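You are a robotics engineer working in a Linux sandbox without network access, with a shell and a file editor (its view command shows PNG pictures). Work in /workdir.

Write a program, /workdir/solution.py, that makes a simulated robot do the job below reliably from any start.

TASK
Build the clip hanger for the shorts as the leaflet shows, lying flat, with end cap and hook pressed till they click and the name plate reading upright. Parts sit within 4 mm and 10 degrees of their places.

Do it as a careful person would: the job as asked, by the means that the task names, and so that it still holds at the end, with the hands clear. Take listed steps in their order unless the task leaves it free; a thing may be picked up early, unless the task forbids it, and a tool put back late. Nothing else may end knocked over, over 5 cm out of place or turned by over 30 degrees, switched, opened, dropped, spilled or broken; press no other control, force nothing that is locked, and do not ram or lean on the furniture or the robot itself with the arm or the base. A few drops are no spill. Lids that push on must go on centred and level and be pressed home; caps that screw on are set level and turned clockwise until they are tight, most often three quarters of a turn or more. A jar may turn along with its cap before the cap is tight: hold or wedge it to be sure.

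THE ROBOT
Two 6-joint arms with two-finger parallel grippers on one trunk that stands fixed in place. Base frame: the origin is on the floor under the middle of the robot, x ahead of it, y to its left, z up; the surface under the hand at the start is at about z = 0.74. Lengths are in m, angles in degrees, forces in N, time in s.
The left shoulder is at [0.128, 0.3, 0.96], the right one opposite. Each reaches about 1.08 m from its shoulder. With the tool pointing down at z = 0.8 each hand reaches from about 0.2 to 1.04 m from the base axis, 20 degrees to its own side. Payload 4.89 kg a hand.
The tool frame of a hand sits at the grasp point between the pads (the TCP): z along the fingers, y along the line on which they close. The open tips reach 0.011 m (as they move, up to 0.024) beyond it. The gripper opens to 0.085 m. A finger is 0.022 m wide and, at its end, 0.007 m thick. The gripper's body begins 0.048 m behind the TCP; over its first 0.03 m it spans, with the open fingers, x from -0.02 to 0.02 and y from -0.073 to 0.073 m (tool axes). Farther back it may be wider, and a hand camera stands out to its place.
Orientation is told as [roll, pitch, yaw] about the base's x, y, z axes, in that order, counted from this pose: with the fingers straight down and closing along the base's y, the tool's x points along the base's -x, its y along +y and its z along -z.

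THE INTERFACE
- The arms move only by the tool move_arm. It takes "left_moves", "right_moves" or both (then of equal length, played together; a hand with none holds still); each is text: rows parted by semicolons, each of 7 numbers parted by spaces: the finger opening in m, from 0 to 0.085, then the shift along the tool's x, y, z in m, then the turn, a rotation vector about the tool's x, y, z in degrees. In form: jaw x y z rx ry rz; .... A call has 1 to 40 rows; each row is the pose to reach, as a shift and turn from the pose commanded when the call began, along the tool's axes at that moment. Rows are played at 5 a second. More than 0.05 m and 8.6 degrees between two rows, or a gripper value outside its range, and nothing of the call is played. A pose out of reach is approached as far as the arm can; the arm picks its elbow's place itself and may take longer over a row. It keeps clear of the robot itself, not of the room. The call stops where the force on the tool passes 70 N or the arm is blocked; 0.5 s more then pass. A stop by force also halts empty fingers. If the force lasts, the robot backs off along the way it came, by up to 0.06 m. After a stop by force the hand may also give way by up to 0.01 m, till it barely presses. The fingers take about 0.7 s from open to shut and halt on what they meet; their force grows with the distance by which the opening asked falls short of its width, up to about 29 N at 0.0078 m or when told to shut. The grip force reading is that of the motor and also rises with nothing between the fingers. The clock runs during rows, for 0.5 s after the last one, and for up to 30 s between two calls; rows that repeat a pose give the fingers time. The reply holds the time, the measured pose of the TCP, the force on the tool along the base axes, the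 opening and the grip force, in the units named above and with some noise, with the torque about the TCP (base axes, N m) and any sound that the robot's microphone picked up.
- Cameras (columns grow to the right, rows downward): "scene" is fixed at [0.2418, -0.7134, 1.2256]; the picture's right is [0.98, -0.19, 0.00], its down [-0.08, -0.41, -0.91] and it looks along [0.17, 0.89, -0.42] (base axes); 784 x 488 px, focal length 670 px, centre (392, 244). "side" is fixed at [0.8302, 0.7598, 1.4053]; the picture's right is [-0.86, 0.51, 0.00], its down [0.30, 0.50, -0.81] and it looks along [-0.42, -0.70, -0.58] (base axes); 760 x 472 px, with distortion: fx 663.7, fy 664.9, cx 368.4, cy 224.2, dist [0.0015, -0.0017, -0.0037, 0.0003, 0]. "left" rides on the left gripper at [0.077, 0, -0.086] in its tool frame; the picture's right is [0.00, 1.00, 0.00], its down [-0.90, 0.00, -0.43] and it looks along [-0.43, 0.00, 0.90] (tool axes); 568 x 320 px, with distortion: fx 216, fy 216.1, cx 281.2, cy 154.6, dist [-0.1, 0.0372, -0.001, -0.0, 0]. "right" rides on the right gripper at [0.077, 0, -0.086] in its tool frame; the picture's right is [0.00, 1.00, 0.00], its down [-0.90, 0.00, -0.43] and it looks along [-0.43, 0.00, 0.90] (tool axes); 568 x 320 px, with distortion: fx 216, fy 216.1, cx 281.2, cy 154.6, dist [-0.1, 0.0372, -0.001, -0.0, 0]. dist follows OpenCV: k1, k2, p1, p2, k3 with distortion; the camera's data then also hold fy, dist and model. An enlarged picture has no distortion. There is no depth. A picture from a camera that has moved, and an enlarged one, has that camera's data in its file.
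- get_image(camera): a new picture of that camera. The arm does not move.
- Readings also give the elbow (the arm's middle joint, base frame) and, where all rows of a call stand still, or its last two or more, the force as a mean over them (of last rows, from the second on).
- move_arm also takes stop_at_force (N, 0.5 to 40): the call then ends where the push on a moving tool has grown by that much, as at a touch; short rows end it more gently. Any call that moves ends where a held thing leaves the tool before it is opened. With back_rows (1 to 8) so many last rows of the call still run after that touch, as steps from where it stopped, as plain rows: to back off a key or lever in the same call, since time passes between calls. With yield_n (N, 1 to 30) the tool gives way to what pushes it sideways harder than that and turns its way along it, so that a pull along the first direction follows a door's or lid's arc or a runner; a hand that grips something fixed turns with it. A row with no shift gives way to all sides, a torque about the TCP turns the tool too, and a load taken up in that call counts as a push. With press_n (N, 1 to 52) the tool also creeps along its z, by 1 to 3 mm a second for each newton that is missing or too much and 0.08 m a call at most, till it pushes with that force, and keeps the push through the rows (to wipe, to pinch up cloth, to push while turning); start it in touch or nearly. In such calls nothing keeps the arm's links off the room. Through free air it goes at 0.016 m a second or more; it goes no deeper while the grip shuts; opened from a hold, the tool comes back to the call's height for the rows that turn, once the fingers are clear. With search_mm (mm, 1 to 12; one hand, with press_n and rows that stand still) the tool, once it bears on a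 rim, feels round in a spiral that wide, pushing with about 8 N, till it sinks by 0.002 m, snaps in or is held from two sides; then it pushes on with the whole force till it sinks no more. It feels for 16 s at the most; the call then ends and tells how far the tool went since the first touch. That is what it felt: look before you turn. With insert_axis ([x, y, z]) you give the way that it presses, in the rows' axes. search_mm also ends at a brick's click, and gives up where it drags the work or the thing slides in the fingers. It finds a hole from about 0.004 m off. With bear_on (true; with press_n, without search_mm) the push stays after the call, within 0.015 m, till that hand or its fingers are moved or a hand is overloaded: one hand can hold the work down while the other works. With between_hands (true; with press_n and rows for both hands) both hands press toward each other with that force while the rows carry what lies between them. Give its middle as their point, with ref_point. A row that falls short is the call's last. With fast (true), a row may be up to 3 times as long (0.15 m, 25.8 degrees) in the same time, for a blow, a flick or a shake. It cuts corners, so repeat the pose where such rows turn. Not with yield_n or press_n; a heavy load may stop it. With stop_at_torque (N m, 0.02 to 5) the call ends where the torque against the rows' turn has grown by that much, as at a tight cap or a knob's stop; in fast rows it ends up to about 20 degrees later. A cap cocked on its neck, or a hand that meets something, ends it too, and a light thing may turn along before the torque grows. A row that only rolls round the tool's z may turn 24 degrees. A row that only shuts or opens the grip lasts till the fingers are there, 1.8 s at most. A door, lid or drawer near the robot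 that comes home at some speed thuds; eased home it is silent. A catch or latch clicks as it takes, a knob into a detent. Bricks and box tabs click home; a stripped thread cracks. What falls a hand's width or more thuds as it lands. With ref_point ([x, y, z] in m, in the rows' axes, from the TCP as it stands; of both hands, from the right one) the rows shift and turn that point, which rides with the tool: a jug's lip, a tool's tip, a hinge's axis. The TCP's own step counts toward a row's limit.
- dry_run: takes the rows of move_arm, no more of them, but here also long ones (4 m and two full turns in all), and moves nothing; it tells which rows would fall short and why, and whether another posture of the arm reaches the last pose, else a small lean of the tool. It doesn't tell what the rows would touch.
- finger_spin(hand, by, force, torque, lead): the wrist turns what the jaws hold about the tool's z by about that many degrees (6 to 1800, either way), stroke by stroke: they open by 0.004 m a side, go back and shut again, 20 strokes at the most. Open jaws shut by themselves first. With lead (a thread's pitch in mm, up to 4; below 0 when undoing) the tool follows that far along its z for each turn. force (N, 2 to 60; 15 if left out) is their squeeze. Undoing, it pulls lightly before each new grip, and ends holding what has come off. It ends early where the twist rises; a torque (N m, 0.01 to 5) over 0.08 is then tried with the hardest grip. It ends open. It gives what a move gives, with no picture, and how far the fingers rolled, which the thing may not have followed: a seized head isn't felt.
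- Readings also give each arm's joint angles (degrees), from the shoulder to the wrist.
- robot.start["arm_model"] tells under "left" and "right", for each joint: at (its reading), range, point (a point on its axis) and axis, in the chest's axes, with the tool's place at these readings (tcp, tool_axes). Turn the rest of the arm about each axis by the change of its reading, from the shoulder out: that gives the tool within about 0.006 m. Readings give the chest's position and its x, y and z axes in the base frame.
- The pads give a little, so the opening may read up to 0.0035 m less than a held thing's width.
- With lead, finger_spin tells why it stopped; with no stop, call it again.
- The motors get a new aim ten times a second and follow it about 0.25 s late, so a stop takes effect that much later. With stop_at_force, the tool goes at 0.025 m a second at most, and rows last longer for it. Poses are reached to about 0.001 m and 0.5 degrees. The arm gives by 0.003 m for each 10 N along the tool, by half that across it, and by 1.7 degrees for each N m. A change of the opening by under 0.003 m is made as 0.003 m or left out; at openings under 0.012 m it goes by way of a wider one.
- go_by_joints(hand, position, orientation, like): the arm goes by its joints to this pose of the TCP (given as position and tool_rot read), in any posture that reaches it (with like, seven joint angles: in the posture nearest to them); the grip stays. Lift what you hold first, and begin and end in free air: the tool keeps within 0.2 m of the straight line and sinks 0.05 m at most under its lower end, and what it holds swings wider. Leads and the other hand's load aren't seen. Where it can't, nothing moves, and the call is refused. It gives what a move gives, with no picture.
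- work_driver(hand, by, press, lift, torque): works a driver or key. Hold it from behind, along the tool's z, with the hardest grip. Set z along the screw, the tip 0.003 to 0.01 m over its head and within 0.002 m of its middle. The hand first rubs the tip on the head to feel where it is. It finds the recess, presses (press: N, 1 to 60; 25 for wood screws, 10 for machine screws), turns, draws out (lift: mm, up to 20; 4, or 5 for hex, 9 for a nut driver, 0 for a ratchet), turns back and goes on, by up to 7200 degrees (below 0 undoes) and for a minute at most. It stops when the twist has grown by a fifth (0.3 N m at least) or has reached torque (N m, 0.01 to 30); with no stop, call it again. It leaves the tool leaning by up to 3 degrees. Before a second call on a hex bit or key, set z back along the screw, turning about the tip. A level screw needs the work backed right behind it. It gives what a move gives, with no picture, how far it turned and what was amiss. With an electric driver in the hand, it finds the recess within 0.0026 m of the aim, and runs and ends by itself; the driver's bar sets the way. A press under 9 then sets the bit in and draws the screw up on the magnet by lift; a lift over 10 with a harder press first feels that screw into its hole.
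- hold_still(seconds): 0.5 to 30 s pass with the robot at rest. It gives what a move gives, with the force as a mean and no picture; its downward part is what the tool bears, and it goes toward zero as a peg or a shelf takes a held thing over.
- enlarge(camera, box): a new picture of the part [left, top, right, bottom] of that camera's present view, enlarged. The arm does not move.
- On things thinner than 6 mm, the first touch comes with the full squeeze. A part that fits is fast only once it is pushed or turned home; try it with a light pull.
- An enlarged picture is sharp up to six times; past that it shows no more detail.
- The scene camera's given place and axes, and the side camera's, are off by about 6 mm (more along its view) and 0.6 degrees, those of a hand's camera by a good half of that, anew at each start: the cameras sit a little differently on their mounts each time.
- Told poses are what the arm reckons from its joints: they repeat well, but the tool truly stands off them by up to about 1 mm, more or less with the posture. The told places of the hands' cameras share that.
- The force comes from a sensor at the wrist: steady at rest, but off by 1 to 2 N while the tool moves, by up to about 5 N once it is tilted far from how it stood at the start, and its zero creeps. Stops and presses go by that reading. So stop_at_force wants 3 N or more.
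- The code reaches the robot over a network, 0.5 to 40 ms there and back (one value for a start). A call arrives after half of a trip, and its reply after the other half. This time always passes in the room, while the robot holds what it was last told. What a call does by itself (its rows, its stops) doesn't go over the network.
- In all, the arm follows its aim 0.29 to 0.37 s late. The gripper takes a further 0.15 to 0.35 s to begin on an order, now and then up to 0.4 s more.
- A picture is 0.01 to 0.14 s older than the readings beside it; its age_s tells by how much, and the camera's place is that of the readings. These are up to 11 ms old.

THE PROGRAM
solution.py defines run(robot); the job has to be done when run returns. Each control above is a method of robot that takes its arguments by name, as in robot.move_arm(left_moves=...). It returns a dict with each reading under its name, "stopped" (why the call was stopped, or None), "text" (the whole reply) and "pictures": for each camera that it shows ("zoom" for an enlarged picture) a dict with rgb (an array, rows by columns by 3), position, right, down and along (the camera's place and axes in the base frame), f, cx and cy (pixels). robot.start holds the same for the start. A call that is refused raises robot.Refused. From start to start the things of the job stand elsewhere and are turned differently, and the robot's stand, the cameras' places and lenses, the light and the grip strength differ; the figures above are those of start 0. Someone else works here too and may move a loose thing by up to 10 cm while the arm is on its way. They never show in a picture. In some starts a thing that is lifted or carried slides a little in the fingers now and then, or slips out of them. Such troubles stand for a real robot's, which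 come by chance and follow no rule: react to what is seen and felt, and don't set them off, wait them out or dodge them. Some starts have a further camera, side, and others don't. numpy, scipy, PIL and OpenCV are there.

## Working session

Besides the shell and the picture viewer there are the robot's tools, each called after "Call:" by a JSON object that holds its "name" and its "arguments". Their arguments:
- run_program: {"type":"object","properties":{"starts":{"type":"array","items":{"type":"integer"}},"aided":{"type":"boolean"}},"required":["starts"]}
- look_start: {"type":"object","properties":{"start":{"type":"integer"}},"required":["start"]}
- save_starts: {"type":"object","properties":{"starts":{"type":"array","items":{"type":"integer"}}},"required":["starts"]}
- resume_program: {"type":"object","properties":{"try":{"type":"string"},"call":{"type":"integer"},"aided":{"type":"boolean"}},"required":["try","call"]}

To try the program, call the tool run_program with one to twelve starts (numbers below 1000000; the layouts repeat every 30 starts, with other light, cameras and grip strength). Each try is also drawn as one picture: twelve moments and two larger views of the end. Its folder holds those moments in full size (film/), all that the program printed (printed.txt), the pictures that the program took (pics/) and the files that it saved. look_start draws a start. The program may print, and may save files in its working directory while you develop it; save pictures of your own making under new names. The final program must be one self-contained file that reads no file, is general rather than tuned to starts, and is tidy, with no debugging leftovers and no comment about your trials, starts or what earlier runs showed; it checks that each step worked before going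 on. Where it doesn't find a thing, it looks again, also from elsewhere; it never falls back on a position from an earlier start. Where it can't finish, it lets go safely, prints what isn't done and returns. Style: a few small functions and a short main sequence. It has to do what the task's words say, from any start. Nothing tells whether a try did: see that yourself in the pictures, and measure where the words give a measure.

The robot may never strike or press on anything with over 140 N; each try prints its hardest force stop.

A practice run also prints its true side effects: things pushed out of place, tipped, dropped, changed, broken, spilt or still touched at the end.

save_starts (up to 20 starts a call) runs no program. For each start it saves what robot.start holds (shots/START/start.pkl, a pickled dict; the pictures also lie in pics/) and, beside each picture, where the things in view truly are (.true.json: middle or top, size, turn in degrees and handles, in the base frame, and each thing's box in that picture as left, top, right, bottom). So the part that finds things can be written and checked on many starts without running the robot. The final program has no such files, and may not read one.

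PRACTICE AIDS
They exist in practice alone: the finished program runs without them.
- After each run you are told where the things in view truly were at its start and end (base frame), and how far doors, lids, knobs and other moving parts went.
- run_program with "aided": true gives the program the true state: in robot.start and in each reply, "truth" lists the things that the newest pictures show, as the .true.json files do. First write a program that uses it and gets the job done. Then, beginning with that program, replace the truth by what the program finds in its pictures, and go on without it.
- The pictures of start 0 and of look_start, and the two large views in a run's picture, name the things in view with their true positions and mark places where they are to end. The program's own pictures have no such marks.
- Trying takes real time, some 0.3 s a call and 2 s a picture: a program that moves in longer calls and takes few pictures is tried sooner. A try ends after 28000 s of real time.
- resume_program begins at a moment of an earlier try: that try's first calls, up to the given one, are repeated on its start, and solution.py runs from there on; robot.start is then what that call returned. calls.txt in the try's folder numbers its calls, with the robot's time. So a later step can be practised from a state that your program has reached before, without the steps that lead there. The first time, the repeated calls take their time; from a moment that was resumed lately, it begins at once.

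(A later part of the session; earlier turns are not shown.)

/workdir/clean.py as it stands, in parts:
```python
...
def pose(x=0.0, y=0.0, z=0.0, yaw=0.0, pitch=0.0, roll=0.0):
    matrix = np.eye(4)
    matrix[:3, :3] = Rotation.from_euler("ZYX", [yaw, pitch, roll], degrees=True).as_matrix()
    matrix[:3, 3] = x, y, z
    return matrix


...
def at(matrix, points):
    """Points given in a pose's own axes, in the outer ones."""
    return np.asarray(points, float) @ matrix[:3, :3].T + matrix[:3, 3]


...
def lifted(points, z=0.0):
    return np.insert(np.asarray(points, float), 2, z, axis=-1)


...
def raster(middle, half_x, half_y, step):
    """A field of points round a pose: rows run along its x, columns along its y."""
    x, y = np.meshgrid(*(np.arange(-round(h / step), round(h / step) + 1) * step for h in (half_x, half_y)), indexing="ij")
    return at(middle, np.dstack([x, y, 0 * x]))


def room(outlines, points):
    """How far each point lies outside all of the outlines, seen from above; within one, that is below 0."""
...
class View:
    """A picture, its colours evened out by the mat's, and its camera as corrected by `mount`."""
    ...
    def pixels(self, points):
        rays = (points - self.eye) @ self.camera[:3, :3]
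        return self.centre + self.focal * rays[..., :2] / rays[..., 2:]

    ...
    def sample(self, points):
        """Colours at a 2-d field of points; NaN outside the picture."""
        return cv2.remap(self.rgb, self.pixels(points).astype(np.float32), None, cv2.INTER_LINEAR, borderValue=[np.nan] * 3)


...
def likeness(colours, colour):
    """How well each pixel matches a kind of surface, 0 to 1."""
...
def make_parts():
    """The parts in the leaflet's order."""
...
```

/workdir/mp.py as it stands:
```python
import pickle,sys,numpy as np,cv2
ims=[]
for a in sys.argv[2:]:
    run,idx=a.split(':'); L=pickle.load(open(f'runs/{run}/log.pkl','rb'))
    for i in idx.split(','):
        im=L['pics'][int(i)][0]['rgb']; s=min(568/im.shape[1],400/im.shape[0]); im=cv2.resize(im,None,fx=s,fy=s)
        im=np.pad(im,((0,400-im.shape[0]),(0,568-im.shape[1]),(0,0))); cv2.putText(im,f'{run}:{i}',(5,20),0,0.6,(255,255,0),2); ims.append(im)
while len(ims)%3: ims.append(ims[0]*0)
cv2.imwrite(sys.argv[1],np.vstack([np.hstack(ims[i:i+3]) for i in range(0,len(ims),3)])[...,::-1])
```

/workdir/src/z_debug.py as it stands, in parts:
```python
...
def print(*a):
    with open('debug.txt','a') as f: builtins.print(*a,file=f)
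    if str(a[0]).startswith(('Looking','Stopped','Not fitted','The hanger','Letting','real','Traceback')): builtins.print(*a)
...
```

Call:
{"name": "run_program", "arguments": {"starts": [180,181,182,183,184,185,186,187,188,189,195], "aided": true}}

```text
start 180: the program ran to its end; ended at 668 s after 371 calls; force stops 0; side effects: none; picture: runs/037_start180/film.png
truly, at the start (base frame, m): waistband clip middle [0.373, 0.288, 0.754], turned -163.0 degrees; waistband clip middle [0.226, -0.075, 0.754], turned 176.0 degrees; non-slip sleeve middle [0.317, 0.11, 0.754], turned 178.0 degrees; hanger rod middle [0.262, 0.06, 0.759], turned -180.0 degrees; size cube middle [0.41, -0.16, 0.754], turned -90.0 degrees; name plate middle [0.577, -0.215, 0.752], turned 149.0 degrees; rod end cap middle [0.322, 0.33, 0.753], turned 90.0 degrees; swivel hook middle [0.534, 0.32, 0.756], turned -90.0 degrees; clip hanger leaflet middle [0.771, 0.079, 0.873], turned -87.0 degrees; wooden hanger frame middle [0.44, 0.08, 0.754], turned -90.0 degrees; green project board middle [0.432, 0.08, 0.75], turned -90.0 degrees
truly, at the end (base frame, m): waistband clip middle [0.387, 0.2, 0.754], turned -90.0 degrees; waistband clip middle [0.387, -0.045, 0.754], turned -90.0 degrees; non-slip sleeve middle [0.397, 0.077, 0.754], turned -7.0 degrees; hanger rod middle [0.398, 0.075, 0.753], turned -180.0 degrees; size cube middle [0.497, 0.078, 0.754], turned 90.0 degrees; name plate middle [0.46, 0.078, 0.763], turned -90.0 degrees; rod end cap middle [0.398, 0.241, 0.753], turned 0.0 degrees; swivel hook middle [0.53, 0.078, 0.754], turned -90.0 degrees
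Looking again: the right clip is not where it was
Looking again: the sleeve is not where it was
let go in start_rod 0.3
Looking again: the right hand lost its load
Looking again: the rod does not go on from where it is
The hanger is built.
real 1109 moves 277 pics 81

start 181: the program ran to its end; ended at 601 s after 324 calls; force stops 0; side effects: none; picture: runs/037_start181/film.png
truly, at the start (base frame, m): waistband clip middle [0.433, 0.311, 0.754], turned -167.0 degrees; waistband clip middle [0.389, -0.377, 0.752], turned -42.0 degrees; non-slip sleeve middle [0.367, 0.01, 0.754], turned 176.0 degrees; hanger rod middle [0.312, -0.039, 0.759], turned -180.0 degrees; size cube middle [0.46, -0.26, 0.754], turned -90.0 degrees; name plate middle [0.539, -0.333, 0.752], turned 133.0 degrees; rod end cap middle [0.372, 0.23, 0.753], turned 90.0 degrees; swivel hook middle [0.584, 0.22, 0.756], turned -90.0 degrees; wooden hanger frame middle [0.49, -0.02, 0.754], turned -90.0 degrees; green project board middle [0.482, -0.02, 0.75], turned -90.0 degrees; clip hanger leaflet middle [0.815, 0.003, 0.873], turned -89.0 degrees
truly, at the end (base frame, m): waistband clip middle [0.438, 0.1, 0.754], turned -90.0 degrees; waistband clip middle [0.438, -0.144, 0.754], turned -90.0 degrees; non-slip sleeve middle [0.448, -0.022, 0.754], turned -8.0 degrees; hanger rod middle [0.449, -0.024, 0.753], turned -180.0 degrees; size cube middle [0.548, -0.021, 0.754], turned 90.0 degrees; name plate middle [0.511, -0.022, 0.763], turned -90.0 degrees; rod end cap middle [0.449, 0.142, 0.753], turned 138.0 degrees; swivel hook middle [0.58, -0.022, 0.754], turned -90.0 degrees
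let go in start_rod 0.7
Looking again: the right hand lost its load
Looking again: the rod does not go on from where it is
The hanger is built.
real 1043 moves 246 pics 66

start 182: the program ran to its end; ended at 634 s after 342 calls; force stops 0; side effects: none; picture: runs/037_start182/film.png
truly, at the start (base frame, m): waistband clip middle [0.305, 0.305, 0.754], turned -8.0 degrees; waistband clip middle [0.659, -0.159, 0.754], turned -40.0 degrees; non-slip sleeve middle [0.367, 0.06, 0.754], turned 176.0 degrees; hanger rod middle [0.312, 0.01, 0.759], turned -180.0 degrees; size cube middle [0.46, -0.21, 0.754], turned -90.0 degrees; name plate middle [0.476, -0.159, 0.752], turned 9.0 degrees; rod end cap middle [0.372, 0.28, 0.753], turned 90.0 degrees; swivel hook middle [0.584, 0.27, 0.756], turned -90.0 degrees; wooden hanger frame middle [0.49, 0.03, 0.754], turned -90.0 degrees; green project board middle [0.482, 0.03, 0.75], turned -90.0 degrees; clip hanger leaflet middle [0.812, 0.032, 0.873], turned -90.0 degrees
truly, at the end (base frame, m): waistband clip middle [0.438, 0.15, 0.754], turned -90.0 degrees; waistband clip middle [0.437, -0.096, 0.754], turned -90.0 degrees; non-slip sleeve middle [0.447, 0.027, 0.754], turned -8.0 degrees; hanger rod middle [0.448, 0.025, 0.753], turned 180.0 degrees; size cube middle [0.547, 0.028, 0.754], turned -90.0 degrees; name plate middle [0.509, 0.028, 0.763], turned -90.0 degrees; rod end cap middle [0.449, 0.191, 0.753], turned 0.0 degrees; swivel hook middle [0.58, 0.027, 0.754], turned -90.0 degrees
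let go in start_rod 0.12
Looking again: the right hand lost its load
Looking again: the rod does not go on from where it is
The hanger is built.
real 1116 moves 263 pics 67

start 183: the program ran to its end; ended at 615 s after 332 calls; force stops 0; side effects: none; picture: runs/037_start183/film.png
truly, at the start (base frame, m): waistband clip middle [0.65, 0.167, 0.754], turned -15.0 degrees; waistband clip middle [0.513, -0.199, 0.754], turned -33.0 degrees; non-slip sleeve middle [0.367, 0.06, 0.754], turned -176.0 degrees; hanger rod middle [0.312, 0.01, 0.759], turned -180.0 degrees; size cube middle [0.46, -0.21, 0.754], turned -90.0 degrees; name plate middle [0.507, -0.305, 0.752], turned 16.0 degrees; rod end cap middle [0.372, 0.28, 0.753], turned 90.0 degrees; swivel hook middle [0.584, 0.27, 0.756], turned -90.0 degrees; clip hanger leaflet middle [0.825, 0.029, 0.873], turned -94.0 degrees; wooden hanger frame middle [0.49, 0.03, 0.754], turned -90.0 degrees; green project board middle [0.482, 0.03, 0.75], turned -90.0 degrees
truly, at the end (base frame, m): waistband clip middle [0.438, 0.151, 0.754], turned -90.0 degrees; waistband clip middle [0.438, -0.094, 0.754], turned -90.0 degrees; non-slip sleeve middle [0.448, 0.028, 0.754], turned -6.0 degrees; hanger rod middle [0.449, 0.025, 0.753], turned -180.0 degrees; size cube middle [0.548, 0.027, 0.754], turned 90.0 degrees; name plate middle [0.51, 0.027, 0.763], turned -90.0 degrees; rod end cap middle [0.449, 0.191, 0.753], turned 0.0 degrees; swivel hook middle [0.58, 0.027, 0.754], turned -90.0 degrees
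offset 45
Looking again: the right hand missed its grip
Looking again: the rod does not go on from where it is
The hanger is built.
real 1121 moves 255 pics 66

start 184: the program ran to its end; ended at 676 s after 360 calls; force stops 0; side effects: none; picture: runs/037_start184/film.png
truly, at the start (base frame, m): waistband clip middle [0.643, 0.261, 0.754], turned 151.0 degrees; waistband clip middle [0.733, -0.199, 0.754], turned -50.0 degrees; non-slip sleeve middle [0.467, -0.04, 0.754], turned 171.0 degrees; hanger rod middle [0.412, -0.089, 0.759], turned -180.0 degrees; size cube middle [0.56, -0.31, 0.754], turned -90.0 degrees; name plate middle [0.693, -0.342, 0.752], turned -120.0 degrees; rod end cap middle [0.472, 0.18, 0.753], turned 90.0 degrees; swivel hook middle [0.684, 0.17, 0.756], turned -90.0 degrees; wooden hanger frame middle [0.59, -0.07, 0.754], turned -90.0 degrees; green project board middle [0.582, -0.07, 0.75], turned -90.0 degrees; clip hanger leaflet middle [0.918, -0.065, 0.873], turned -94.0 degrees
truly, at the end (base frame, m): waistband clip middle [0.536, 0.05, 0.754], turned -90.0 degrees; waistband clip middle [0.537, -0.194, 0.754], turned -90.0 degrees; non-slip sleeve middle [0.547, -0.072, 0.754], turned -8.0 degrees; hanger rod middle [0.547, -0.074, 0.753], turned -180.0 degrees; size cube middle [0.647, -0.071, 0.754], turned 90.0 degrees; name plate middle [0.609, -0.071, 0.763], turned -89.0 degrees; rod end cap middle [0.547, 0.092, 0.753], turned 180.0 degrees; swivel hook middle [0.679, -0.071, 0.754], turned -90.0 degrees
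let go in start_rod 0.45
Looking again: the right hand lost its load
Looking again: the rod does not go on from where it is
Looking again: the cube is not where it was
Looking again: the frame is not where it was
The hanger is built.
real 1154 moves 271 pics 77

start 185: the program ran to its end; ended at 596 s after 321 calls; force stops 0; side effects: none; picture: runs/037_start185/film.png
truly, at the start (base frame, m): waistband clip middle [0.599, 0.293, 0.754], turned 57.0 degrees; waistband clip middle [0.524, -0.229, 0.754], turned -53.0 degrees; non-slip sleeve middle [0.317, 0.01, 0.754], turned 172.0 degrees; hanger rod middle [0.262, -0.04, 0.759], turned -180.0 degrees; size cube middle [0.41, -0.26, 0.754], turned -90.0 degrees; name plate middle [0.602, -0.178, 0.752], turned -139.0 degrees; rod end cap middle [0.322, 0.23, 0.753], turned 90.0 degrees; swivel hook middle [0.534, 0.22, 0.756], turned -90.0 degrees; clip hanger leaflet middle [0.766, -0.021, 0.873], turned -91.0 degrees; wooden hanger frame middle [0.44, -0.02, 0.754], turned -90.0 degrees; green project board middle [0.432, -0.02, 0.75], turned -90.0 degrees
truly, at the end (base frame, m): waistband clip middle [0.388, 0.102, 0.754], turned -90.0 degrees; waistband clip middle [0.388, -0.142, 0.754], turned -90.0 degrees; non-slip sleeve middle [0.398, -0.02, 0.754], turned -3.0 degrees; hanger rod middle [0.399, -0.022, 0.753], turned -180.0 degrees; size cube middle [0.498, -0.02, 0.754], turned 90.0 degrees; name plate middle [0.46, -0.02, 0.763], turned -90.0 degrees; rod end cap middle [0.399, 0.144, 0.753], turned 0.0 degrees; swivel hook middle [0.53, -0.02, 0.754], turned -90.0 degrees
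let go in start_rod 0.2
Looking again: the right hand lost its load
Looking again: the rod does not go on from where it is
The hanger is built.
real 982 moves 243 pics 66

start 186: the program ran to its end; ended at 551 s after 304 calls; force stops 0; side effects: none; picture: runs/037_start186/film.png
truly, at the start (base frame, m): waistband clip middle [0.558, 0.253, 0.754], turned 164.0 degrees; waistband clip middle [0.595, -0.259, 0.754], turned -26.0 degrees; non-slip sleeve middle [0.367, -0.04, 0.754], turned 172.0 degrees; hanger rod middle [0.312, -0.09, 0.759], turned -180.0 degrees; size cube middle [0.46, -0.31, 0.754], turned -90.0 degrees; name plate middle [0.665, -0.249, 0.752], turned 79.0 degrees; rod end cap middle [0.372, 0.18, 0.753], turned 90.0 degrees; swivel hook middle [0.584, 0.17, 0.756], turned -90.0 degrees; clip hanger leaflet middle [0.823, -0.101, 0.873], turned -94.0 degrees; wooden hanger frame middle [0.49, -0.07, 0.754], turned -90.0 degrees; green project board middle [0.482, -0.07, 0.75], turned -90.0 degrees
truly, at the end (base frame, m): waistband clip middle [0.439, 0.052, 0.754], turned -91.0 degrees; waistband clip middle [0.436, -0.193, 0.754], turned -91.0 degrees; non-slip sleeve middle [0.448, -0.071, 0.754], turned -9.0 degrees; hanger rod middle [0.448, -0.073, 0.753], turned 180.0 degrees; size cube middle [0.547, -0.072, 0.754], turned -91.0 degrees; name plate middle [0.51, -0.071, 0.763], turned -91.0 degrees; rod end cap middle [0.45, 0.093, 0.753], turned 0.0 degrees; swivel hook middle [0.58, -0.072, 0.754], turned -91.0 degrees; blue denim shorts middle [0.517, 0.82, 0.745], its own corners (two of the hem, then the upper outer ends) [[0.755, 1.136, 0.753], [0.754, 0.504, 0.748], [0.276, 0.622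, 0.747], [0.276, 1.015, 0.757]], the middle of its top edge [0.275, 0.82, 0.744], 100% lying open
let go in start_rod 0.03
Looking again: the right hand lost its load
The hanger is built.
real 970 moves 231 pics 61

start 187: the program ran to its end; ended at 618 s after 405 calls; force stops 0; side effects: none; picture: runs/037_start187/film.png
truly, at the start (base frame, m): waistband clip middle [0.54, 0.152, 0.754], turned 136.0 degrees; waistband clip middle [0.269, -0.271, 0.754], turned -5.0 degrees; non-slip sleeve middle [0.317, 0.06, 0.754], turned -177.0 degrees; hanger rod middle [0.262, 0.01, 0.759], turned -180.0 degrees; size cube middle [0.41, -0.21, 0.754], turned -90.0 degrees; name plate middle [0.352, -0.168, 0.752], turned 95.0 degrees; rod end cap middle [0.322, 0.28, 0.753], turned 90.0 degrees; swivel hook middle [0.534, 0.27, 0.756], turned -90.0 degrees; clip hanger leaflet middle [0.767, 0.038, 0.873], turned -90.0 degrees; wooden hanger frame middle [0.44, 0.03, 0.754], turned -90.0 degrees; green project board middle [0.432, 0.03, 0.75], turned -90.0 degrees
truly, at the end (base frame, m): waistband clip middle [0.389, 0.151, 0.754], turned -90.0 degrees; waistband clip middle [0.388, -0.094, 0.754], turned -90.0 degrees; non-slip sleeve middle [0.398, 0.028, 0.754], turned -4.0 degrees; hanger rod middle [0.399, 0.026, 0.753], turned 180.0 degrees; size cube middle [0.498, 0.028, 0.754], turned 90.0 degrees; name plate middle [0.46, 0.028, 0.763], turned -90.0 degrees; rod end cap middle [0.4, 0.192, 0.753], turned 0.0 degrees; swivel hook middle [0.53, 0.027, 0.754], turned -90.0 degrees
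let go in start_rod 0.06
Looking again: the right hand lost its load
Looking again: the rod does not go on from where it is
The hanger is built.
real 1098 moves 254 pics 68

start 188: the program ran to its end; ended at 524 s after 294 calls; force stops 0; side effects: none; picture: runs/037_start188/film.png
truly, at the start (base frame, m): waistband clip middle [0.321, 0.245, 0.754], turned 78.0 degrees; waistband clip middle [0.518, -0.263, 0.754], turned 106.0 degrees; non-slip sleeve middle [0.367, 0.06, 0.754], turned -179.0 degrees; hanger rod middle [0.312, 0.01, 0.759], turned -180.0 degrees; size cube middle [0.46, -0.21, 0.754], turned -90.0 degrees; name plate middle [0.643, -0.174, 0.752], turned 15.0 degrees; rod end cap middle [0.372, 0.28, 0.753], turned 90.0 degrees; swivel hook middle [0.584, 0.27, 0.756], turned -90.0 degrees; wooden hanger frame middle [0.49, 0.03, 0.754], turned -90.0 degrees; green project board middle [0.482, 0.03, 0.75], turned -90.0 degrees; clip hanger leaflet middle [0.813, 0.061, 0.873], turned -89.0 degrees
truly, at the end (base frame, m): waistband clip middle [0.438, 0.15, 0.754], turned -90.0 degrees; waistband clip middle [0.438, -0.094, 0.754], turned -90.0 degrees; non-slip sleeve middle [0.448, 0.028, 0.754], turned -8.0 degrees; hanger rod middle [0.449, 0.025, 0.753], turned -180.0 degrees; size cube middle [0.548, 0.029, 0.754], turned -90.0 degrees; name plate middle [0.51, 0.028, 0.763], turned -90.0 degrees; rod end cap middle [0.449, 0.191, 0.753], turned 180.0 degrees; swivel hook middle [0.58, 0.028, 0.754], turned -90.0 degrees
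let go in start_rod 0.0
Looking again: the right hand lost its load
The hanger is built.
real 851 moves 221 pics 61

start 189: the program ran to its end; ended at 596 s after 322 calls; force stops 0; side effects: none; picture: runs/037_start189/film.png
truly, at the start (base frame, m): waistband clip middle [0.55, 0.283, 0.754], turned -57.0 degrees; waistband clip middle [0.547, -0.007, 0.754], turned -38.0 degrees; non-slip sleeve middle [0.317, 0.01, 0.754], turned 168.0 degrees; hanger rod middle [0.262, -0.04, 0.759], turned -180.0 degrees; size cube middle [0.41, -0.26, 0.754], turned -90.0 degrees; name plate middle [0.344, -0.24, 0.752], turned -121.0 degrees; rod end cap middle [0.322, 0.23, 0.753], turned 90.0 degrees; swivel hook middle [0.534, 0.22, 0.756], turned -90.0 degrees; clip hanger leaflet middle [0.761, -0.087, 0.873], turned -90.0 degrees; wooden hanger frame middle [0.44, -0.02, 0.754], turned -90.0 degrees; green project board middle [0.432, -0.02, 0.75], turned -90.0 degrees
truly, at the end (base frame, m): waistband clip middle [0.387, 0.101, 0.754], turned -90.0 degrees; waistband clip middle [0.388, -0.144, 0.754], turned -90.0 degrees; non-slip sleeve middle [0.398, -0.022, 0.754], turned -7.0 degrees; hanger rod middle [0.398, -0.024, 0.753], turned -180.0 degrees; size cube middle [0.497, -0.022, 0.754], turned -90.0 degrees; name plate middle [0.46, -0.022, 0.763], turned -90.0 degrees; rod end cap middle [0.398, 0.142, 0.753], turned 0.0 degrees; swivel hook middle [0.53, -0.022, 0.754], turned -90.0 degrees
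let go in start_rod 0.55
Looking again: the right hand lost its load
Looking again: the rod does not go on from where it is
The hanger is built.
real 1026 moves 244 pics 66

start 195: the program ran to its end; ended at 661 s after 351 calls; force stops 0; side effects: none; picture: runs/037_start195/film.png
truly, at the start (base frame, m): waistband clip middle [0.777, 0.271, 0.754], turned 175.0 degrees; waistband clip middle [0.666, -0.352, 0.754], turned -76.0 degrees; non-slip sleeve middle [0.567, -0.04, 0.754], turned 180.0 degrees; hanger rod middle [0.512, -0.09, 0.759], turned -180.0 degrees; size cube middle [0.66, -0.31, 0.754], turned -90.0 degrees; name plate middle [0.593, -0.352, 0.752], turned 132.0 degrees; rod end cap middle [0.572, 0.18, 0.753], turned 90.0 degrees; swivel hook middle [0.784, 0.17, 0.756], turned -90.0 degrees; wooden hanger frame middle [0.69, -0.07, 0.754], turned -90.0 degrees; green project board middle [0.682, -0.07, 0.75], turned -90.0 degrees; clip hanger leaflet middle [1.022, -0.073, 0.873], turned -90.0 degrees
truly, at the end (base frame, m): waistband clip middle [0.64, 0.05, 0.754], turned -90.0 degrees; waistband clip middle [0.639, -0.194, 0.754], turned -90.0 degrees; non-slip sleeve middle [0.65, -0.072, 0.754], turned -2.0 degrees; hanger rod middle [0.65, -0.074, 0.753], turned 180.0 degrees; size cube middle [0.749, -0.072, 0.754], turned 90.0 degrees; name plate middle [0.713, -0.072, 0.763], turned -90.0 degrees; rod end cap middle [0.651, 0.092, 0.753], turned 179.0 degrees; swivel hook middle [0.782, -0.073, 0.754], turned -90.0 degrees
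Looking again: the left clip is off its place
let go in start_rod 0.4
Looking again: the right hand lost its load
Looking again: the rod does not go on from where it is
The hanger is built.
real 1087 moves 265 pics 73
```

```bash
cd /workdir; grep -H AUDIT runs/037*/debug.txt | cut -c1-260; grep -H shortfall runs/037*/debug.txt | cut -c1-100; for s in 180 184; do echo == $s; grep -B3 -A11 "not where it was" runs/037_start$s/debug.txt | cut -c1-240; done
```

```text
runs/037_start181/debug.txt:   AUDIT t243 left [ 420.  500. 1000.    0.    0.    0.] err [ 1.5 -0.8  2.1 -0.1 -0.1  0.1] F [0.  0.4 0.1] T [-0.02 -0.01 -0.01] {'jaw': 85} travel/reach | 't: 242.8\nleft_position: [0.4215, 0.4992, 1.0261]\nleft_tool_rot: [0.1, -
runs/037_start187/debug.txt:   AUDIT t116 right [ 273.7 -254.5  749.6   85.2   -0.     0. ] err [ 0.1 -0.4  8.   0.2 -0.2  0.2] F [-0.1 -0.1  0.4] T [ 0.01 -0.03  0.01] {'step': 5, 'stop_at_force': 5} take/grasp | 't: 115.5\nleft_position: [0.4205, 0.5, 1.0244
runs/037_start187/debug.txt:   AUDIT t117 right [ 273.7 -254.5  749.6   85.2   -0.     0. ] err [-0.3 -0.7  8.3  0.1  0.  -0. ] F [-0.1  0.2  0.6] T [-0.01 -0.03 -0.01] {'jaw': 0, 'rest': 3} take/grasp | 't: 117.0\nleft_position: [0.4205, 0.5, 1.0244]\nleft_to
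runs/037_start188/debug.txt:   AUDIT t252 left [402.4 193.5 965.    0.1   0.7  -0. ] err [-2.2  0.2 -1.3 -0.5  0.   0.1] F [-0.7 -0.2 -0.2] T [ 0.03 -0.1   0.01] {'jaw': 85, 'rest': 2} survey/look | 't: 252.0\nleft_position: [0.4005, 0.1937, 0.9877]\nleft_tool
runs/037_start195/debug.txt:   AUDIT t567 left [805.9 -69.7 781.1   0.   11.    0. ] err [-21.4   1.2   8.3  -0.   -0.1  -0.1] F [-0.7 -0.7 -0.2] T [ 0.09 -0.1  -0.02] {'jaw': 85, 'rest': 2} find/look | 't: 567.0\nleft_position: [0.791, -0.0685, 0.8169]\nleft_
runs/037_start195/debug.txt:   AUDIT t571 left [820.  -39.9 815.3  90.  -13.8   0. ] err [ 0.8  2.6 -1.6 -1.   0.6 -0.4] F [ 1.  -1.2 -0.2] T [0.13 0.17 0.05] {'jaw': 85, 'rest': 2} find/look | 't: 571.1\nleft_position: [0.8173, -0.0443, 0.8373]\nleft_tool_rot
runs/037_start180/debug.txt:  shortfall pic 54 259 true 259.62706972246923
runs/037_start180/debug.txt:  shortfall pic 65 0 true -0.3399090099837474
runs/037_start181/debug.txt:  shortfall pic 39 185 true 179.860345491251
runs/037_start181/debug.txt:  shortfall pic 50 0 true -1.5322902880674345
runs/037_start182/debug.txt:  shortfall pic 40 299 true 299.4318268287822
runs/037_start182/debug.txt:  shortfall pic 51 3 true 2.530874707566779
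runs/037_start183/debug.txt:  shortfall pic 39 168 true 165.8898016578086
runs/037_start183/debug.txt:  shortfall pic 50 1 true 0.05777484085335666
runs/037_start184/debug.txt:  shortfall pic 39 231 true 229.8672710687272
runs/037_start184/debug.txt:  shortfall pic 50 0 true -1.5710348084831294
runs/037_start185/debug.txt:  shortfall pic 39 279 true 278.8600138177667
runs/037_start185/debug.txt:  shortfall pic 50 0 true -0.8725087404094007
runs/037_start186/debug.txt:  shortfall pic 39 325 true 316.0436202114612
runs/037_start186/debug.txt:  shortfall pic 45 0 true -0.9577862559623623
runs/037_start187/debug.txt:  shortfall pic 41 308 true 309.6943140876213
runs/037_start187/debug.txt:  shortfall pic 52 0 true -0.6288503238595434
runs/037_start188/debug.txt:  shortfall pic 39 325 true 324.1911041002587
runs/037_start188/debug.txt:  shortfall pic 45 0 true -0.8088904948572975
runs/037_start189/debug.txt:  shortfall pic 39 211 true 210.91804420607193
runs/037_start189/debug.txt:  shortfall pic 50 0 true 0.10020825253488164
runs/037_start195/debug.txt:  shortfall pic 46 241 true 240.06901973077615
runs/037_start195/debug.txt:  shortfall pic 57 0 true -1.5129556836988893
== 180
set_in right clip t=99/56
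  find frame (right) pic 20 sc 0.85 ag 1.00 [439.5  80.4 753.2   0.   -0.   -0. ] 0.87 | true [440.  80. 754.] yaw -90.0 tilt 90 z [746. 762.] | seat err 
  find right clip (right) pic 21 sc 0.47 ag -0.06 TIPPED [184.3 131.9 753.2 104.5   0.    0. ] 0.27 | true [226. -75. 754.] yaw 176.0 tilt 0 z [746. 762.] | seat err 
Looking again: the right clip is not where it was
survey  t=110/56
   survey frame 0.82 [442.   80.    1.4]
   survey rod 0.82 [262.   64.1  90. ]
   survey hook 0.83 [532.1 319.9  -0. ]
   survey right clip 0.93 [372.1 286.  -75. ]
   survey right clip -0.74 [205.1 147.5  67.5]
   survey left clip 0.56 [227.9 -75.9 -97.5]
   survey left clip 0.00 [365.3 286.3 -75. ]
   survey name plate 0.44 [ 575.8 -214.1  144. ]
   survey end cap 0.69 [322.1 330.1  67.5]
   survey cube 0.60 [ 405.9 -160.    90. ]
--
thread rod t=218/193
  find frame (right) pic 34 sc 0.96 ag 1.00 [439.6  80.2 753.2   0.   -0.   -0. ] 0.87 | true [440.  80. 754.] yaw -90.0 tilt 90 z [746. 762.] | seat err 
  find sleeve (right) pic 35 sc -0.00 ag 1.00 [409.3  81.4 753.2  90.3  -0.   -0. ] 0.05 | true [338.  78. 754.] yaw -179.0 tilt 90 z [746. 762.] | seat err [ 0. -0.  0.]
Looking again: the sleeve is not where it was
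survey  t=228/193
   survey frame 0.65 [438.  80.  -0.]
   survey rod 0.86 [262.   64.1  90. ]
   survey sleeve 0.92 [338.   76.1  94.1]
   survey hook 0.83 [532.1 319.9  -0. ]
   survey name plate 0.51 [ 575.8 -214.1  144. ]
   survey end cap 0.73 [322.1 330.1  67.5]
   survey cube 0.82 [ 473.9 -162.    90. ]
set_in sleeve t=241/236
  find frame (right) pic 40 sc 0.95 ag 1.00 [439.6  80.6 753.2   0.1  -0.    0. ] 0.85 | true [440.  80. 754.] yaw -90.0 tilt 90 z [746. 762.] | seat err 
  find sleeve (right) pic 41 sc 0.93 ag 1.00 [337.8  77.8 753.2  94.3  -0.    0. ] 1.00 | true [338.  78. 754.] yaw -179.0 tilt 90 z [746. 762.] | seat err 
== 184
set_in cube t=470/468
  find frame (right) pic 53 sc 0.79 ag 1.00 [589.1 -71.9 754.1   0.2  -0.    0. ] 0.85 | true [590. -72. 754.] yaw -90.0 tilt 90 z [746. 762.] | seat err 
  find cube (right) pic 54 sc 0.00 ag 1.00 [ 613.7 -330.   754.1  171.     0.     0. ] 0.00 | true [ 569. -346.  754.] yaw 8.0 tilt 90 z [746. 762.] | seat err 
Looking again: the cube is not where it was
survey  t=484/474
   survey frame 0.83 [592.  -74.   -1.4]
   survey hook 0.80 [683.8 170.1   0.1]
   survey name plate 0.68 [ 692.3 -341.9 -116.9]
   survey cube 0.63 [ 570.3 -346.    90.1]
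   survey cube 0.00 [ 632.2 -321.9   90.1]
set_in cube t=497/493
  find frame (right) pic 59 sc 0.67 ag 1.00 [589.1 -71.4 754.1   0.3  -0.    0. ] 0.73 | true [590. -72. 754.] yaw -90.0 tilt 90 z [746. 762.] | seat err 
  find cube (right) pic 60 sc 0.90 ag 1.00 [ 568.2 -346.6  754.1   98.3   -0.    -0. ] 1.00 | true [ 569. -346.  754.] yaw 8.0 tilt 90 z [746. 762.] | seat err 
      t518 right [ 568.9 -351.   749.1  -81.7    0.     0. ] err [-0.14  0.08  0.21  0.01 -0.    0.1 ] F [ 0.  -0.1  0.3] T [0.02 0.   0.02] w 26.5  
      t520 right [ 568.9 -351.   749.1  -81.7    0.     0. ] err [-0.14  0.08  0.21  0.01 -0.    0.1 ] F [-0.3 -0.3  0.5] T [ 0.05 -0.05  0.02] w 15.9  
--
      t595 left [669.2 -71.5 749.    0.1   4.   -0. ] err [ 0.29  0.05  0.01  0.16 -0.2   0.19] F [ 1.3 -0.2 -1.1] T [ 0.08 -0.03 -0.02] w 4.9  
set_in name plate t=600/598
  find frame (right) pic 69 sc 0.45 ag 1.00 [587.5 -71.3 754.1   0.5   0.    0. ] 0.45 | true [588. -72. 754.] yaw -90.0 tilt 90 z [746. 762.] | seat err 
Looking again: the frame is not where it was
survey  t=611/604
   survey frame 0.82 [590.  -70.    1.5]
   survey name plate 0.71 [ 692.3 -341.9 -116.9]
set_in name plate t=625/620
  find frame (right) pic 74 sc 0.77 ag 1.00 [587.8 -71.5 754.1   0.5  -0.    0. ] 0.74 | true [588. -72. 754.] yaw -90.0 tilt 90 z [746. 762.] | seat err 
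  find name plate (right) pic 75 sc 0.81 ag 0.78 [ 692.9 -342.4  752.1 -119.9   -0.    -0. ] 1.00 | true [ 693. -342.  752.] yaw -120.0 tilt 0 z [746. 758.] | seat err 
      t641 right [ 692.9 -342.4  752.1 -119.9   -0.    -0. ] err [-0.25 -0.1   0.01 -0.08  0.1   0.  ] F [ 0.3 -0.3  1. ] T [0.04 0.04 0.03] w 24.8  
      t643 right [ 692.9 -342.4  752.1 -119.9   -0.    -0. ] err [-0.25 -0.1  -0.09  0.02  0.1   0.  ] F [ 0.5 -0.4  1.2] T [0.05 0.08 0.02] w 14.9  
      t651 right [608.8 -71.  764.5 -89.5   0.    0. ] err [ 0.31 -0.3   3.1   0.12 -0.1  -0.1 ] F [ 0.9 -0.3  1.4] T [-0.03  0.05  0.01] w 14.9  stopped in row 4 (right hand): the force on the tool changed by as muc
      t654 right [608.7 -70.2 764.5 -89.5   0.    0. ] err [-0.39  0.01  3.7   0.12 -0.1  -0.1 ] F [ 1.  -0.1  0.5] T [0.04 0.12 0.01] w 14.9  stopped in row 3 (right hand): the force on the tool changed by as muc
      t658 right [608.  -71.  764.5 -89.5   0.    0. ] err [-0.2  -0.1   3.7   0.12 -0.1  -0.1 ] F [0.4 0.4 1.8] T [-0.03 -0.01  0.02] w 14.9  stopped in row 3 (right hand): the force on the tool changed by as muc
```

```bash
cd /workdir; head -14 runs/037_start180/debug.txt | cut -c1-200; python3 mp.py /tmp/m.png 037_start180:14,16,21 037_start184:59,69,74
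```

```text
left mount [1.04, -2.14, 5.06, -0.14, 0.02, -0.05] mat [432.0, 78.0, 745.78, -0.06, 0.0, 0.0]
right mount [0.57, -2.16, 0.37, 0.11, 0.04, 0.11] mat [432.0, 78.0, 745.16, -0.03, 0.0, 0.0]
survey  t=44/28
   survey frame 0.91 [440.  78.  -0.]
   survey rod 0.85 [262.   62.1  90. ]
   survey sleeve 0.96 [316.  108.1  90. ]
   survey hook 0.84 [532.1 319.9  -0. ]
   survey right clip 0.90 [372.1 284.  -75. ]
   survey left clip 0.54 [ 198.   146.1 -112.5]
   survey name plate 0.47 [ 575.8 -214.1  144. ]
   survey end cap 0.68 [322.1 330.1  67.5]
   survey cube 0.77 [ 409.9 -160.    90. ]
set_in sleeve t=62/56
  find frame (right) pic 17 sc 0.85 ag 1.00 [439.4  80.3 753.2   0.1  -0.   -0. ] 0.87 | true [440.  80. 754.] yaw -90.0 tilt 90 z [746. 762.] | seat err 
```

View /tmp/m.png

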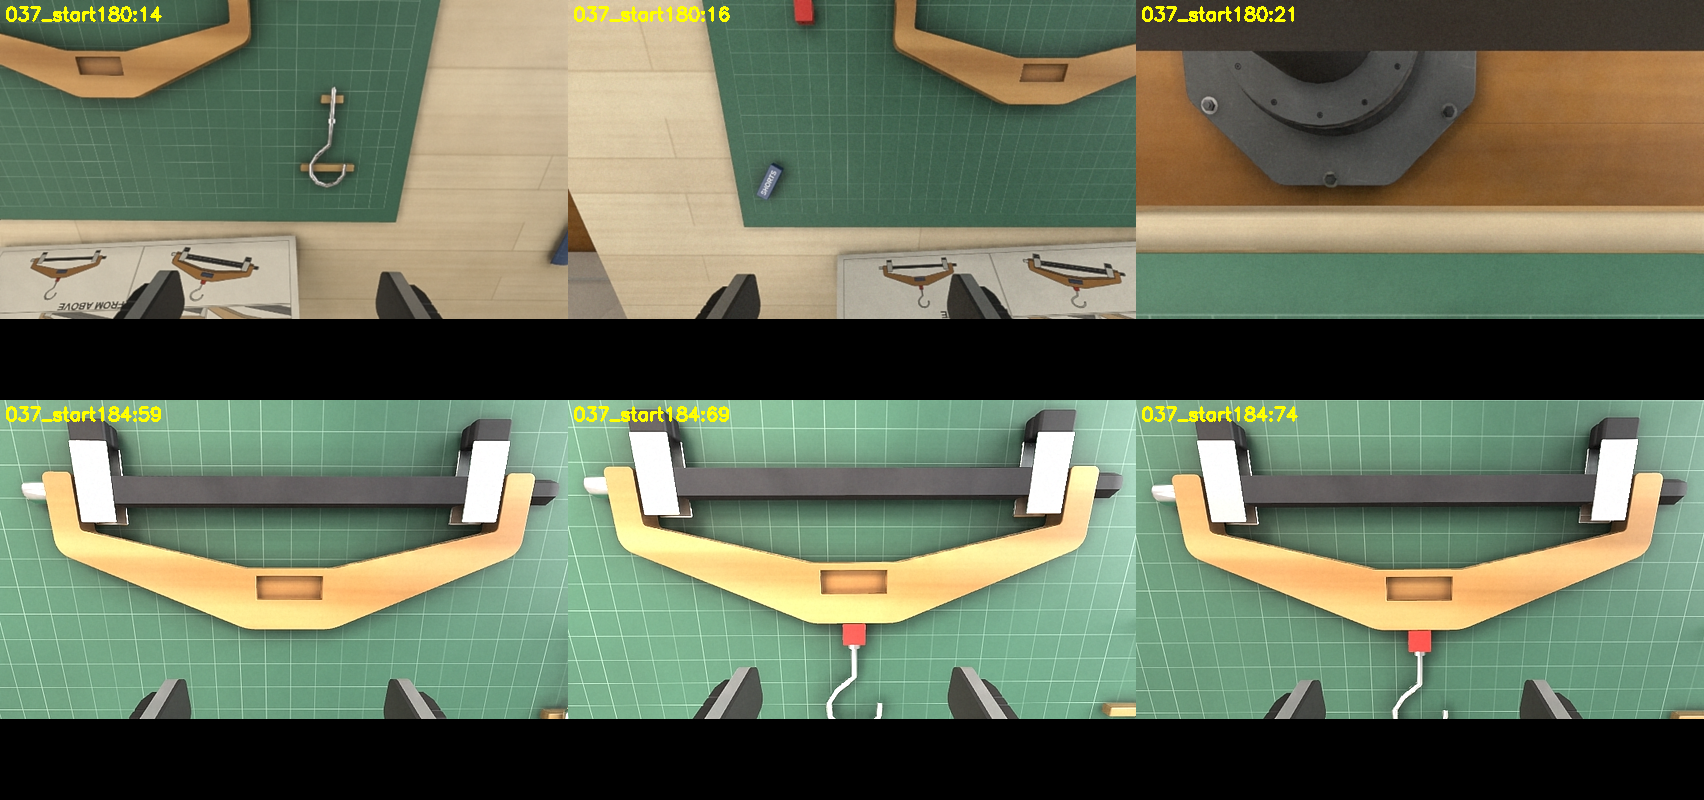

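```bash
cd /workdir; cat > t26.py <<'E'
import pickle,glob,numpy as np,cv2
from clean import *
np.set_printoptions(suppress=True,precision=2,linewidth=200)
parts={p.name:p for p in make_parts()}
rows=[]
for f in sorted(glob.glob('runs/03[2-7]*/log.pkl')):
    L=pickle.load(open(f,'rb'))
    for name,arm,n0,n1,before,place,mat,t,seated,others in L['finds']:
        if name!='frame' or t is None: continue
        pic,mount=L['pics'][n0]; v=View(pic,mount)
        pts=raster(place@pose(z=7.7),60,160,2); inside=room([at(place,lifted(parts['frame'].outline))],pts)<-3
        c=v.sample(pts)[inside]; c=c[~np.isnan(c[:,0])]
        raw=cv2.remap(pic['rgb'],v.pixels(pts).astype(np.float32),None,cv2.INTER_LINEAR)[inside]
        l=np.log(c+8)
        rows.append((likeness(c,'wood').mean(),f[5:17],n0,np.percentile(l[:,0]-l[:,2],[10,50]),np.percentile(l[:,1]-l[:,2],[10,50]),np.median(raw,axis=0),(raw[:,0]>=252).mean()))
rows.sort(key=lambda r:r[0])
for r in rows[:25]+rows[::40]: print(f'{r[0]:.2f}',*r[1:6],f'{r[6]:.2f}')
print(len(rows))
E
python3 t26.py
```

```text
0.00 033_start123 101 [-0.23 -0.21] [0.15 0.17] [ 79.5 120.  104.5] 0.00
0.50 037_start184 69 [0.3  0.42] [0.32 0.41] [255. 228. 148.] 0.92
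0.62 036_start184 44 [0.34 0.46] [0.33 0.41] [255. 218. 142.] 0.91
0.71 037_start184 28 [0.37 0.49] [0.34 0.41] [255. 212. 137.] 0.89
0.74 037_start184 20 [0.38 0.5 ] [0.34 0.41] [255. 209. 136.] 0.87
0.75 036_start184 20 [0.38 0.5 ] [0.34 0.41] [255. 210. 136.] 0.88
0.76 037_start184 59 [0.39 0.5 ] [0.34 0.41] [254. 210. 136.] 0.89
0.80 036_start184 53 [0.4  0.52] [0.33 0.41] [254. 206. 134.] 0.86
0.84 037_start184 38 [0.43 0.54] [0.34 0.41] [254. 202. 131.] 0.81
0.86 037_start184 74 [0.44 0.54] [0.34 0.41] [254. 199. 128.] 0.76
0.87 036_start184 34 [0.44 0.55] [0.34 0.41] [254. 198. 128.] 0.74
0.89 037_start184 44 [0.44 0.56] [0.33 0.41] [254. 196. 127.] 0.67
0.89 037_start184 53 [0.44 0.56] [0.34 0.41] [254. 196. 127.] 0.69
0.92 036_start182 23 [0.45 0.65] [0.3  0.44] [173. 131.  85.] 0.00
0.92 032_start99/ 20 [0.46 0.67] [0.28 0.44] [178. 137.  85.] 0.00
0.92 036_start182 47 [0.46 0.65] [0.3  0.44] [186. 141.  92.] 0.00
0.92 035_start158 23 [0.47 0.69] [0.28 0.44] [198. 156.  94.] 0.00
0.92 036_start184 63 [0.46 0.58] [0.33 0.41] [253. 190. 123.] 0.57
0.92 032_start99/ 17 [0.46 0.67] [0.29 0.43] [172. 131.  82.] 0.00
0.92 032_start99/ 46 [0.47 0.68] [0.29 0.45] [175.5 135.   84. ] 0.00
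0.92 032_start99/ 23 [0.47 0.69] [0.29 0.45] [181. 134.  80.] 0.00
0.93 035_start158 35 [0.47 0.7 ] [0.28 0.45] [192. 151.  91.] 0.00
0.93 037_start182 52 [0.47 0.66] [0.31 0.44] [177. 134.  87.] 0.00
0.93 032_start99/ 28 [0.47 0.68] [0.29 0.44] [177. 135.  84.] 0.00
0.93 037_start182 64 [0.47 0.64] [0.31 0.43] [192. 133.  82.] 0.00
0.00 033_start123 101 [-0.23 -0.21] [0.15 0.17] [ 79.5 120.  104.5] 0.00
0.94 033_start133 47 [0.49 0.7 ] [0.29 0.44] [176. 135.  92.] 0.00
0.97 035_start165 44 [0.53 0.65] [0.34 0.43] [199. 153.  99.] 0.00
0.97 036_start195 42 [0.54 0.68] [0.35 0.44] [166. 119.  76.] 0.00
0.98 036_start181 48 [0.57 0.67] [0.36 0.43] [197. 148.  96.] 0.00
0.99 035_start155 20 [0.53 0.62] [0.35 0.41] [209. 164. 110.] 0.00
0.99 035_start155 37 [0.54 0.63] [0.35 0.41] [215. 169. 114.] 0.00
1.00 033_start128 30 [0.56 0.64] [0.36 0.41] [210. 156.  97.] 0.00
1.00 037_start180 34 [0.6  0.67] [0.38 0.43] [175. 132.  83.] 0.00
1.00 036_start189 34 [0.58 0.63] [0.38 0.41] [215. 172. 117.] 0.05
1.00 036_start186 70 [0.58 0.63] [0.37 0.41] [177. 138.  92.] 0.00
1.00 036_start186 26 [0.58 0.63] [0.38 0.42] [195. 152. 101.] 0.00
1.00 035_start150 23 [0.59 0.64] [0.38 0.42] [179. 142.  94.] 0.00
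1.00 037_start183 20 [0.63 0.7 ] [0.38 0.42] [141. 113.  74.] 0.00
540
```

```bash
cd /workdir; cat > t27.py <<'E'
import pickle,glob,numpy as np,cv2
from clean import *
np.set_printoptions(suppress=True,precision=2,linewidth=200)
rows=[]
for f in sorted(glob.glob('runs/03[2-7]*/log.pkl')):
    L=pickle.load(open(f,'rb')); mat=L['finds'][0][6]
    for n in (13,14,15,16):
        pic,mount=L['pics'][n]; v=View(pic,mount)
        s=1 if n<15 else -1
        c=v.sample(raster(mat@pose(0,s*400,-6),180,40,3)).reshape(-1,3); c=c[~np.isnan(c[:,0])]
        if len(c)<50: continue
        l=np.log(c+8)
        rows.append((np.percentile(l[:,1]-l[:,2],90),f[5:17],n,np.percentile(l[:,0]-l[:,2],[50,90]),np.percentile(l[:,1]-l[:,2],[50,90]),likeness(c,'wood').mean()))
rows.sort(key=lambda r:-r[0])
for r in rows[:10]+rows[::25]: print(*r[1:5],f'{r[5]:.2f}')
E
python3 t27.py; sed -n 1,40p t25.py
```

```text
032_start95/ 16 [0.25 0.27] [0.19 0.21] 0.00
033_start133 16 [0.24 0.27] [0.19 0.21] 0.00
035_start156 16 [0.23 0.26] [0.19 0.2 ] 0.00
035_start157 15 [0.24 0.26] [0.19 0.2 ] 0.00
032_start96/ 13 [0.22 0.24] [0.18 0.2 ] 0.00
033_start137 13 [0.21 0.25] [0.18 0.2 ] 0.00
033_start139 13 [0.23 0.26] [0.18 0.2 ] 0.00
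035_start123 13 [0.22 0.24] [0.18 0.2 ] 0.00
036_start187 13 [0.23 0.25] [0.18 0.2 ] 0.00
033_start123 13 [0.22 0.24] [0.18 0.2 ] 0.00
032_start95/ 16 [0.25 0.27] [0.19 0.21] 0.00
035_start153 14 [0.23 0.25] [0.18 0.19] 0.00
033_start123 14 [0.2  0.22] [0.18 0.19] 0.00
037_start187 14 [0.22 0.23] [0.17 0.18] 0.00
037_start185 13 [0.19 0.22] [0.16 0.18] 0.00
032_start95/ 14 [0.2  0.22] [0.16 0.18] 0.00
035_start152 15 [0.21 0.23] [0.16 0.17] 0.00
032_start102 13 [0.23 0.26] [0.15 0.17] 0.00
037_start181 15 [0.18 0.2 ] [0.15 0.16] 0.00
037_start189 16 [0.13 0.17] [0.11 0.15] 0.00
import pickle,glob,sys,numpy as np
import clean as C
np.set_printoptions(suppress=True,precision=1,linewidth=200)
class A:
    side=1
    def __init__(s,views,mat): s.views=list(views); s.mat=mat
    def look(s,*a): return s.views.pop(0)
class B(C.Bench):
    def __init__(s):
        s.parts=C.make_parts(); s.frame=s.parts[0]; s.rests=[]
    def alone(s,a): return a
for f in sorted(glob.glob('runs/0[23]*/log.pkl')):
    if f<'runs/027': continue
    L=pickle.load(open(f,'rb'))
    for name,arm,n0,n1,before,place,mat,t,seated,others in L['finds']:
        if name not in ('rod','hook') or t is None or n1-n0!=2: continue
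        b=B(); part=b.named(name)
        for n,p in others: b.named(n).place=p
        part.place=before
        if part.overlap([o.footprint() for o in b.others(part) if o.colour!='wood'])<-8: continue
        out=[]
        for u in (0,0.3,0.5):
            C.UNSEEN=u; part.place=before
            a=A([C.View(p,m) for p,m in L['pics'][n0:n1]],mat)
            try: C.find(b,a,part); out.append((part.place[:3,3]-1000*np.array(t['centre']))@part.place[:3,:3])
            except C.Trouble: out.append('lost')
        print(f.split('/')[1],name,n0,*out,flush=True)
```

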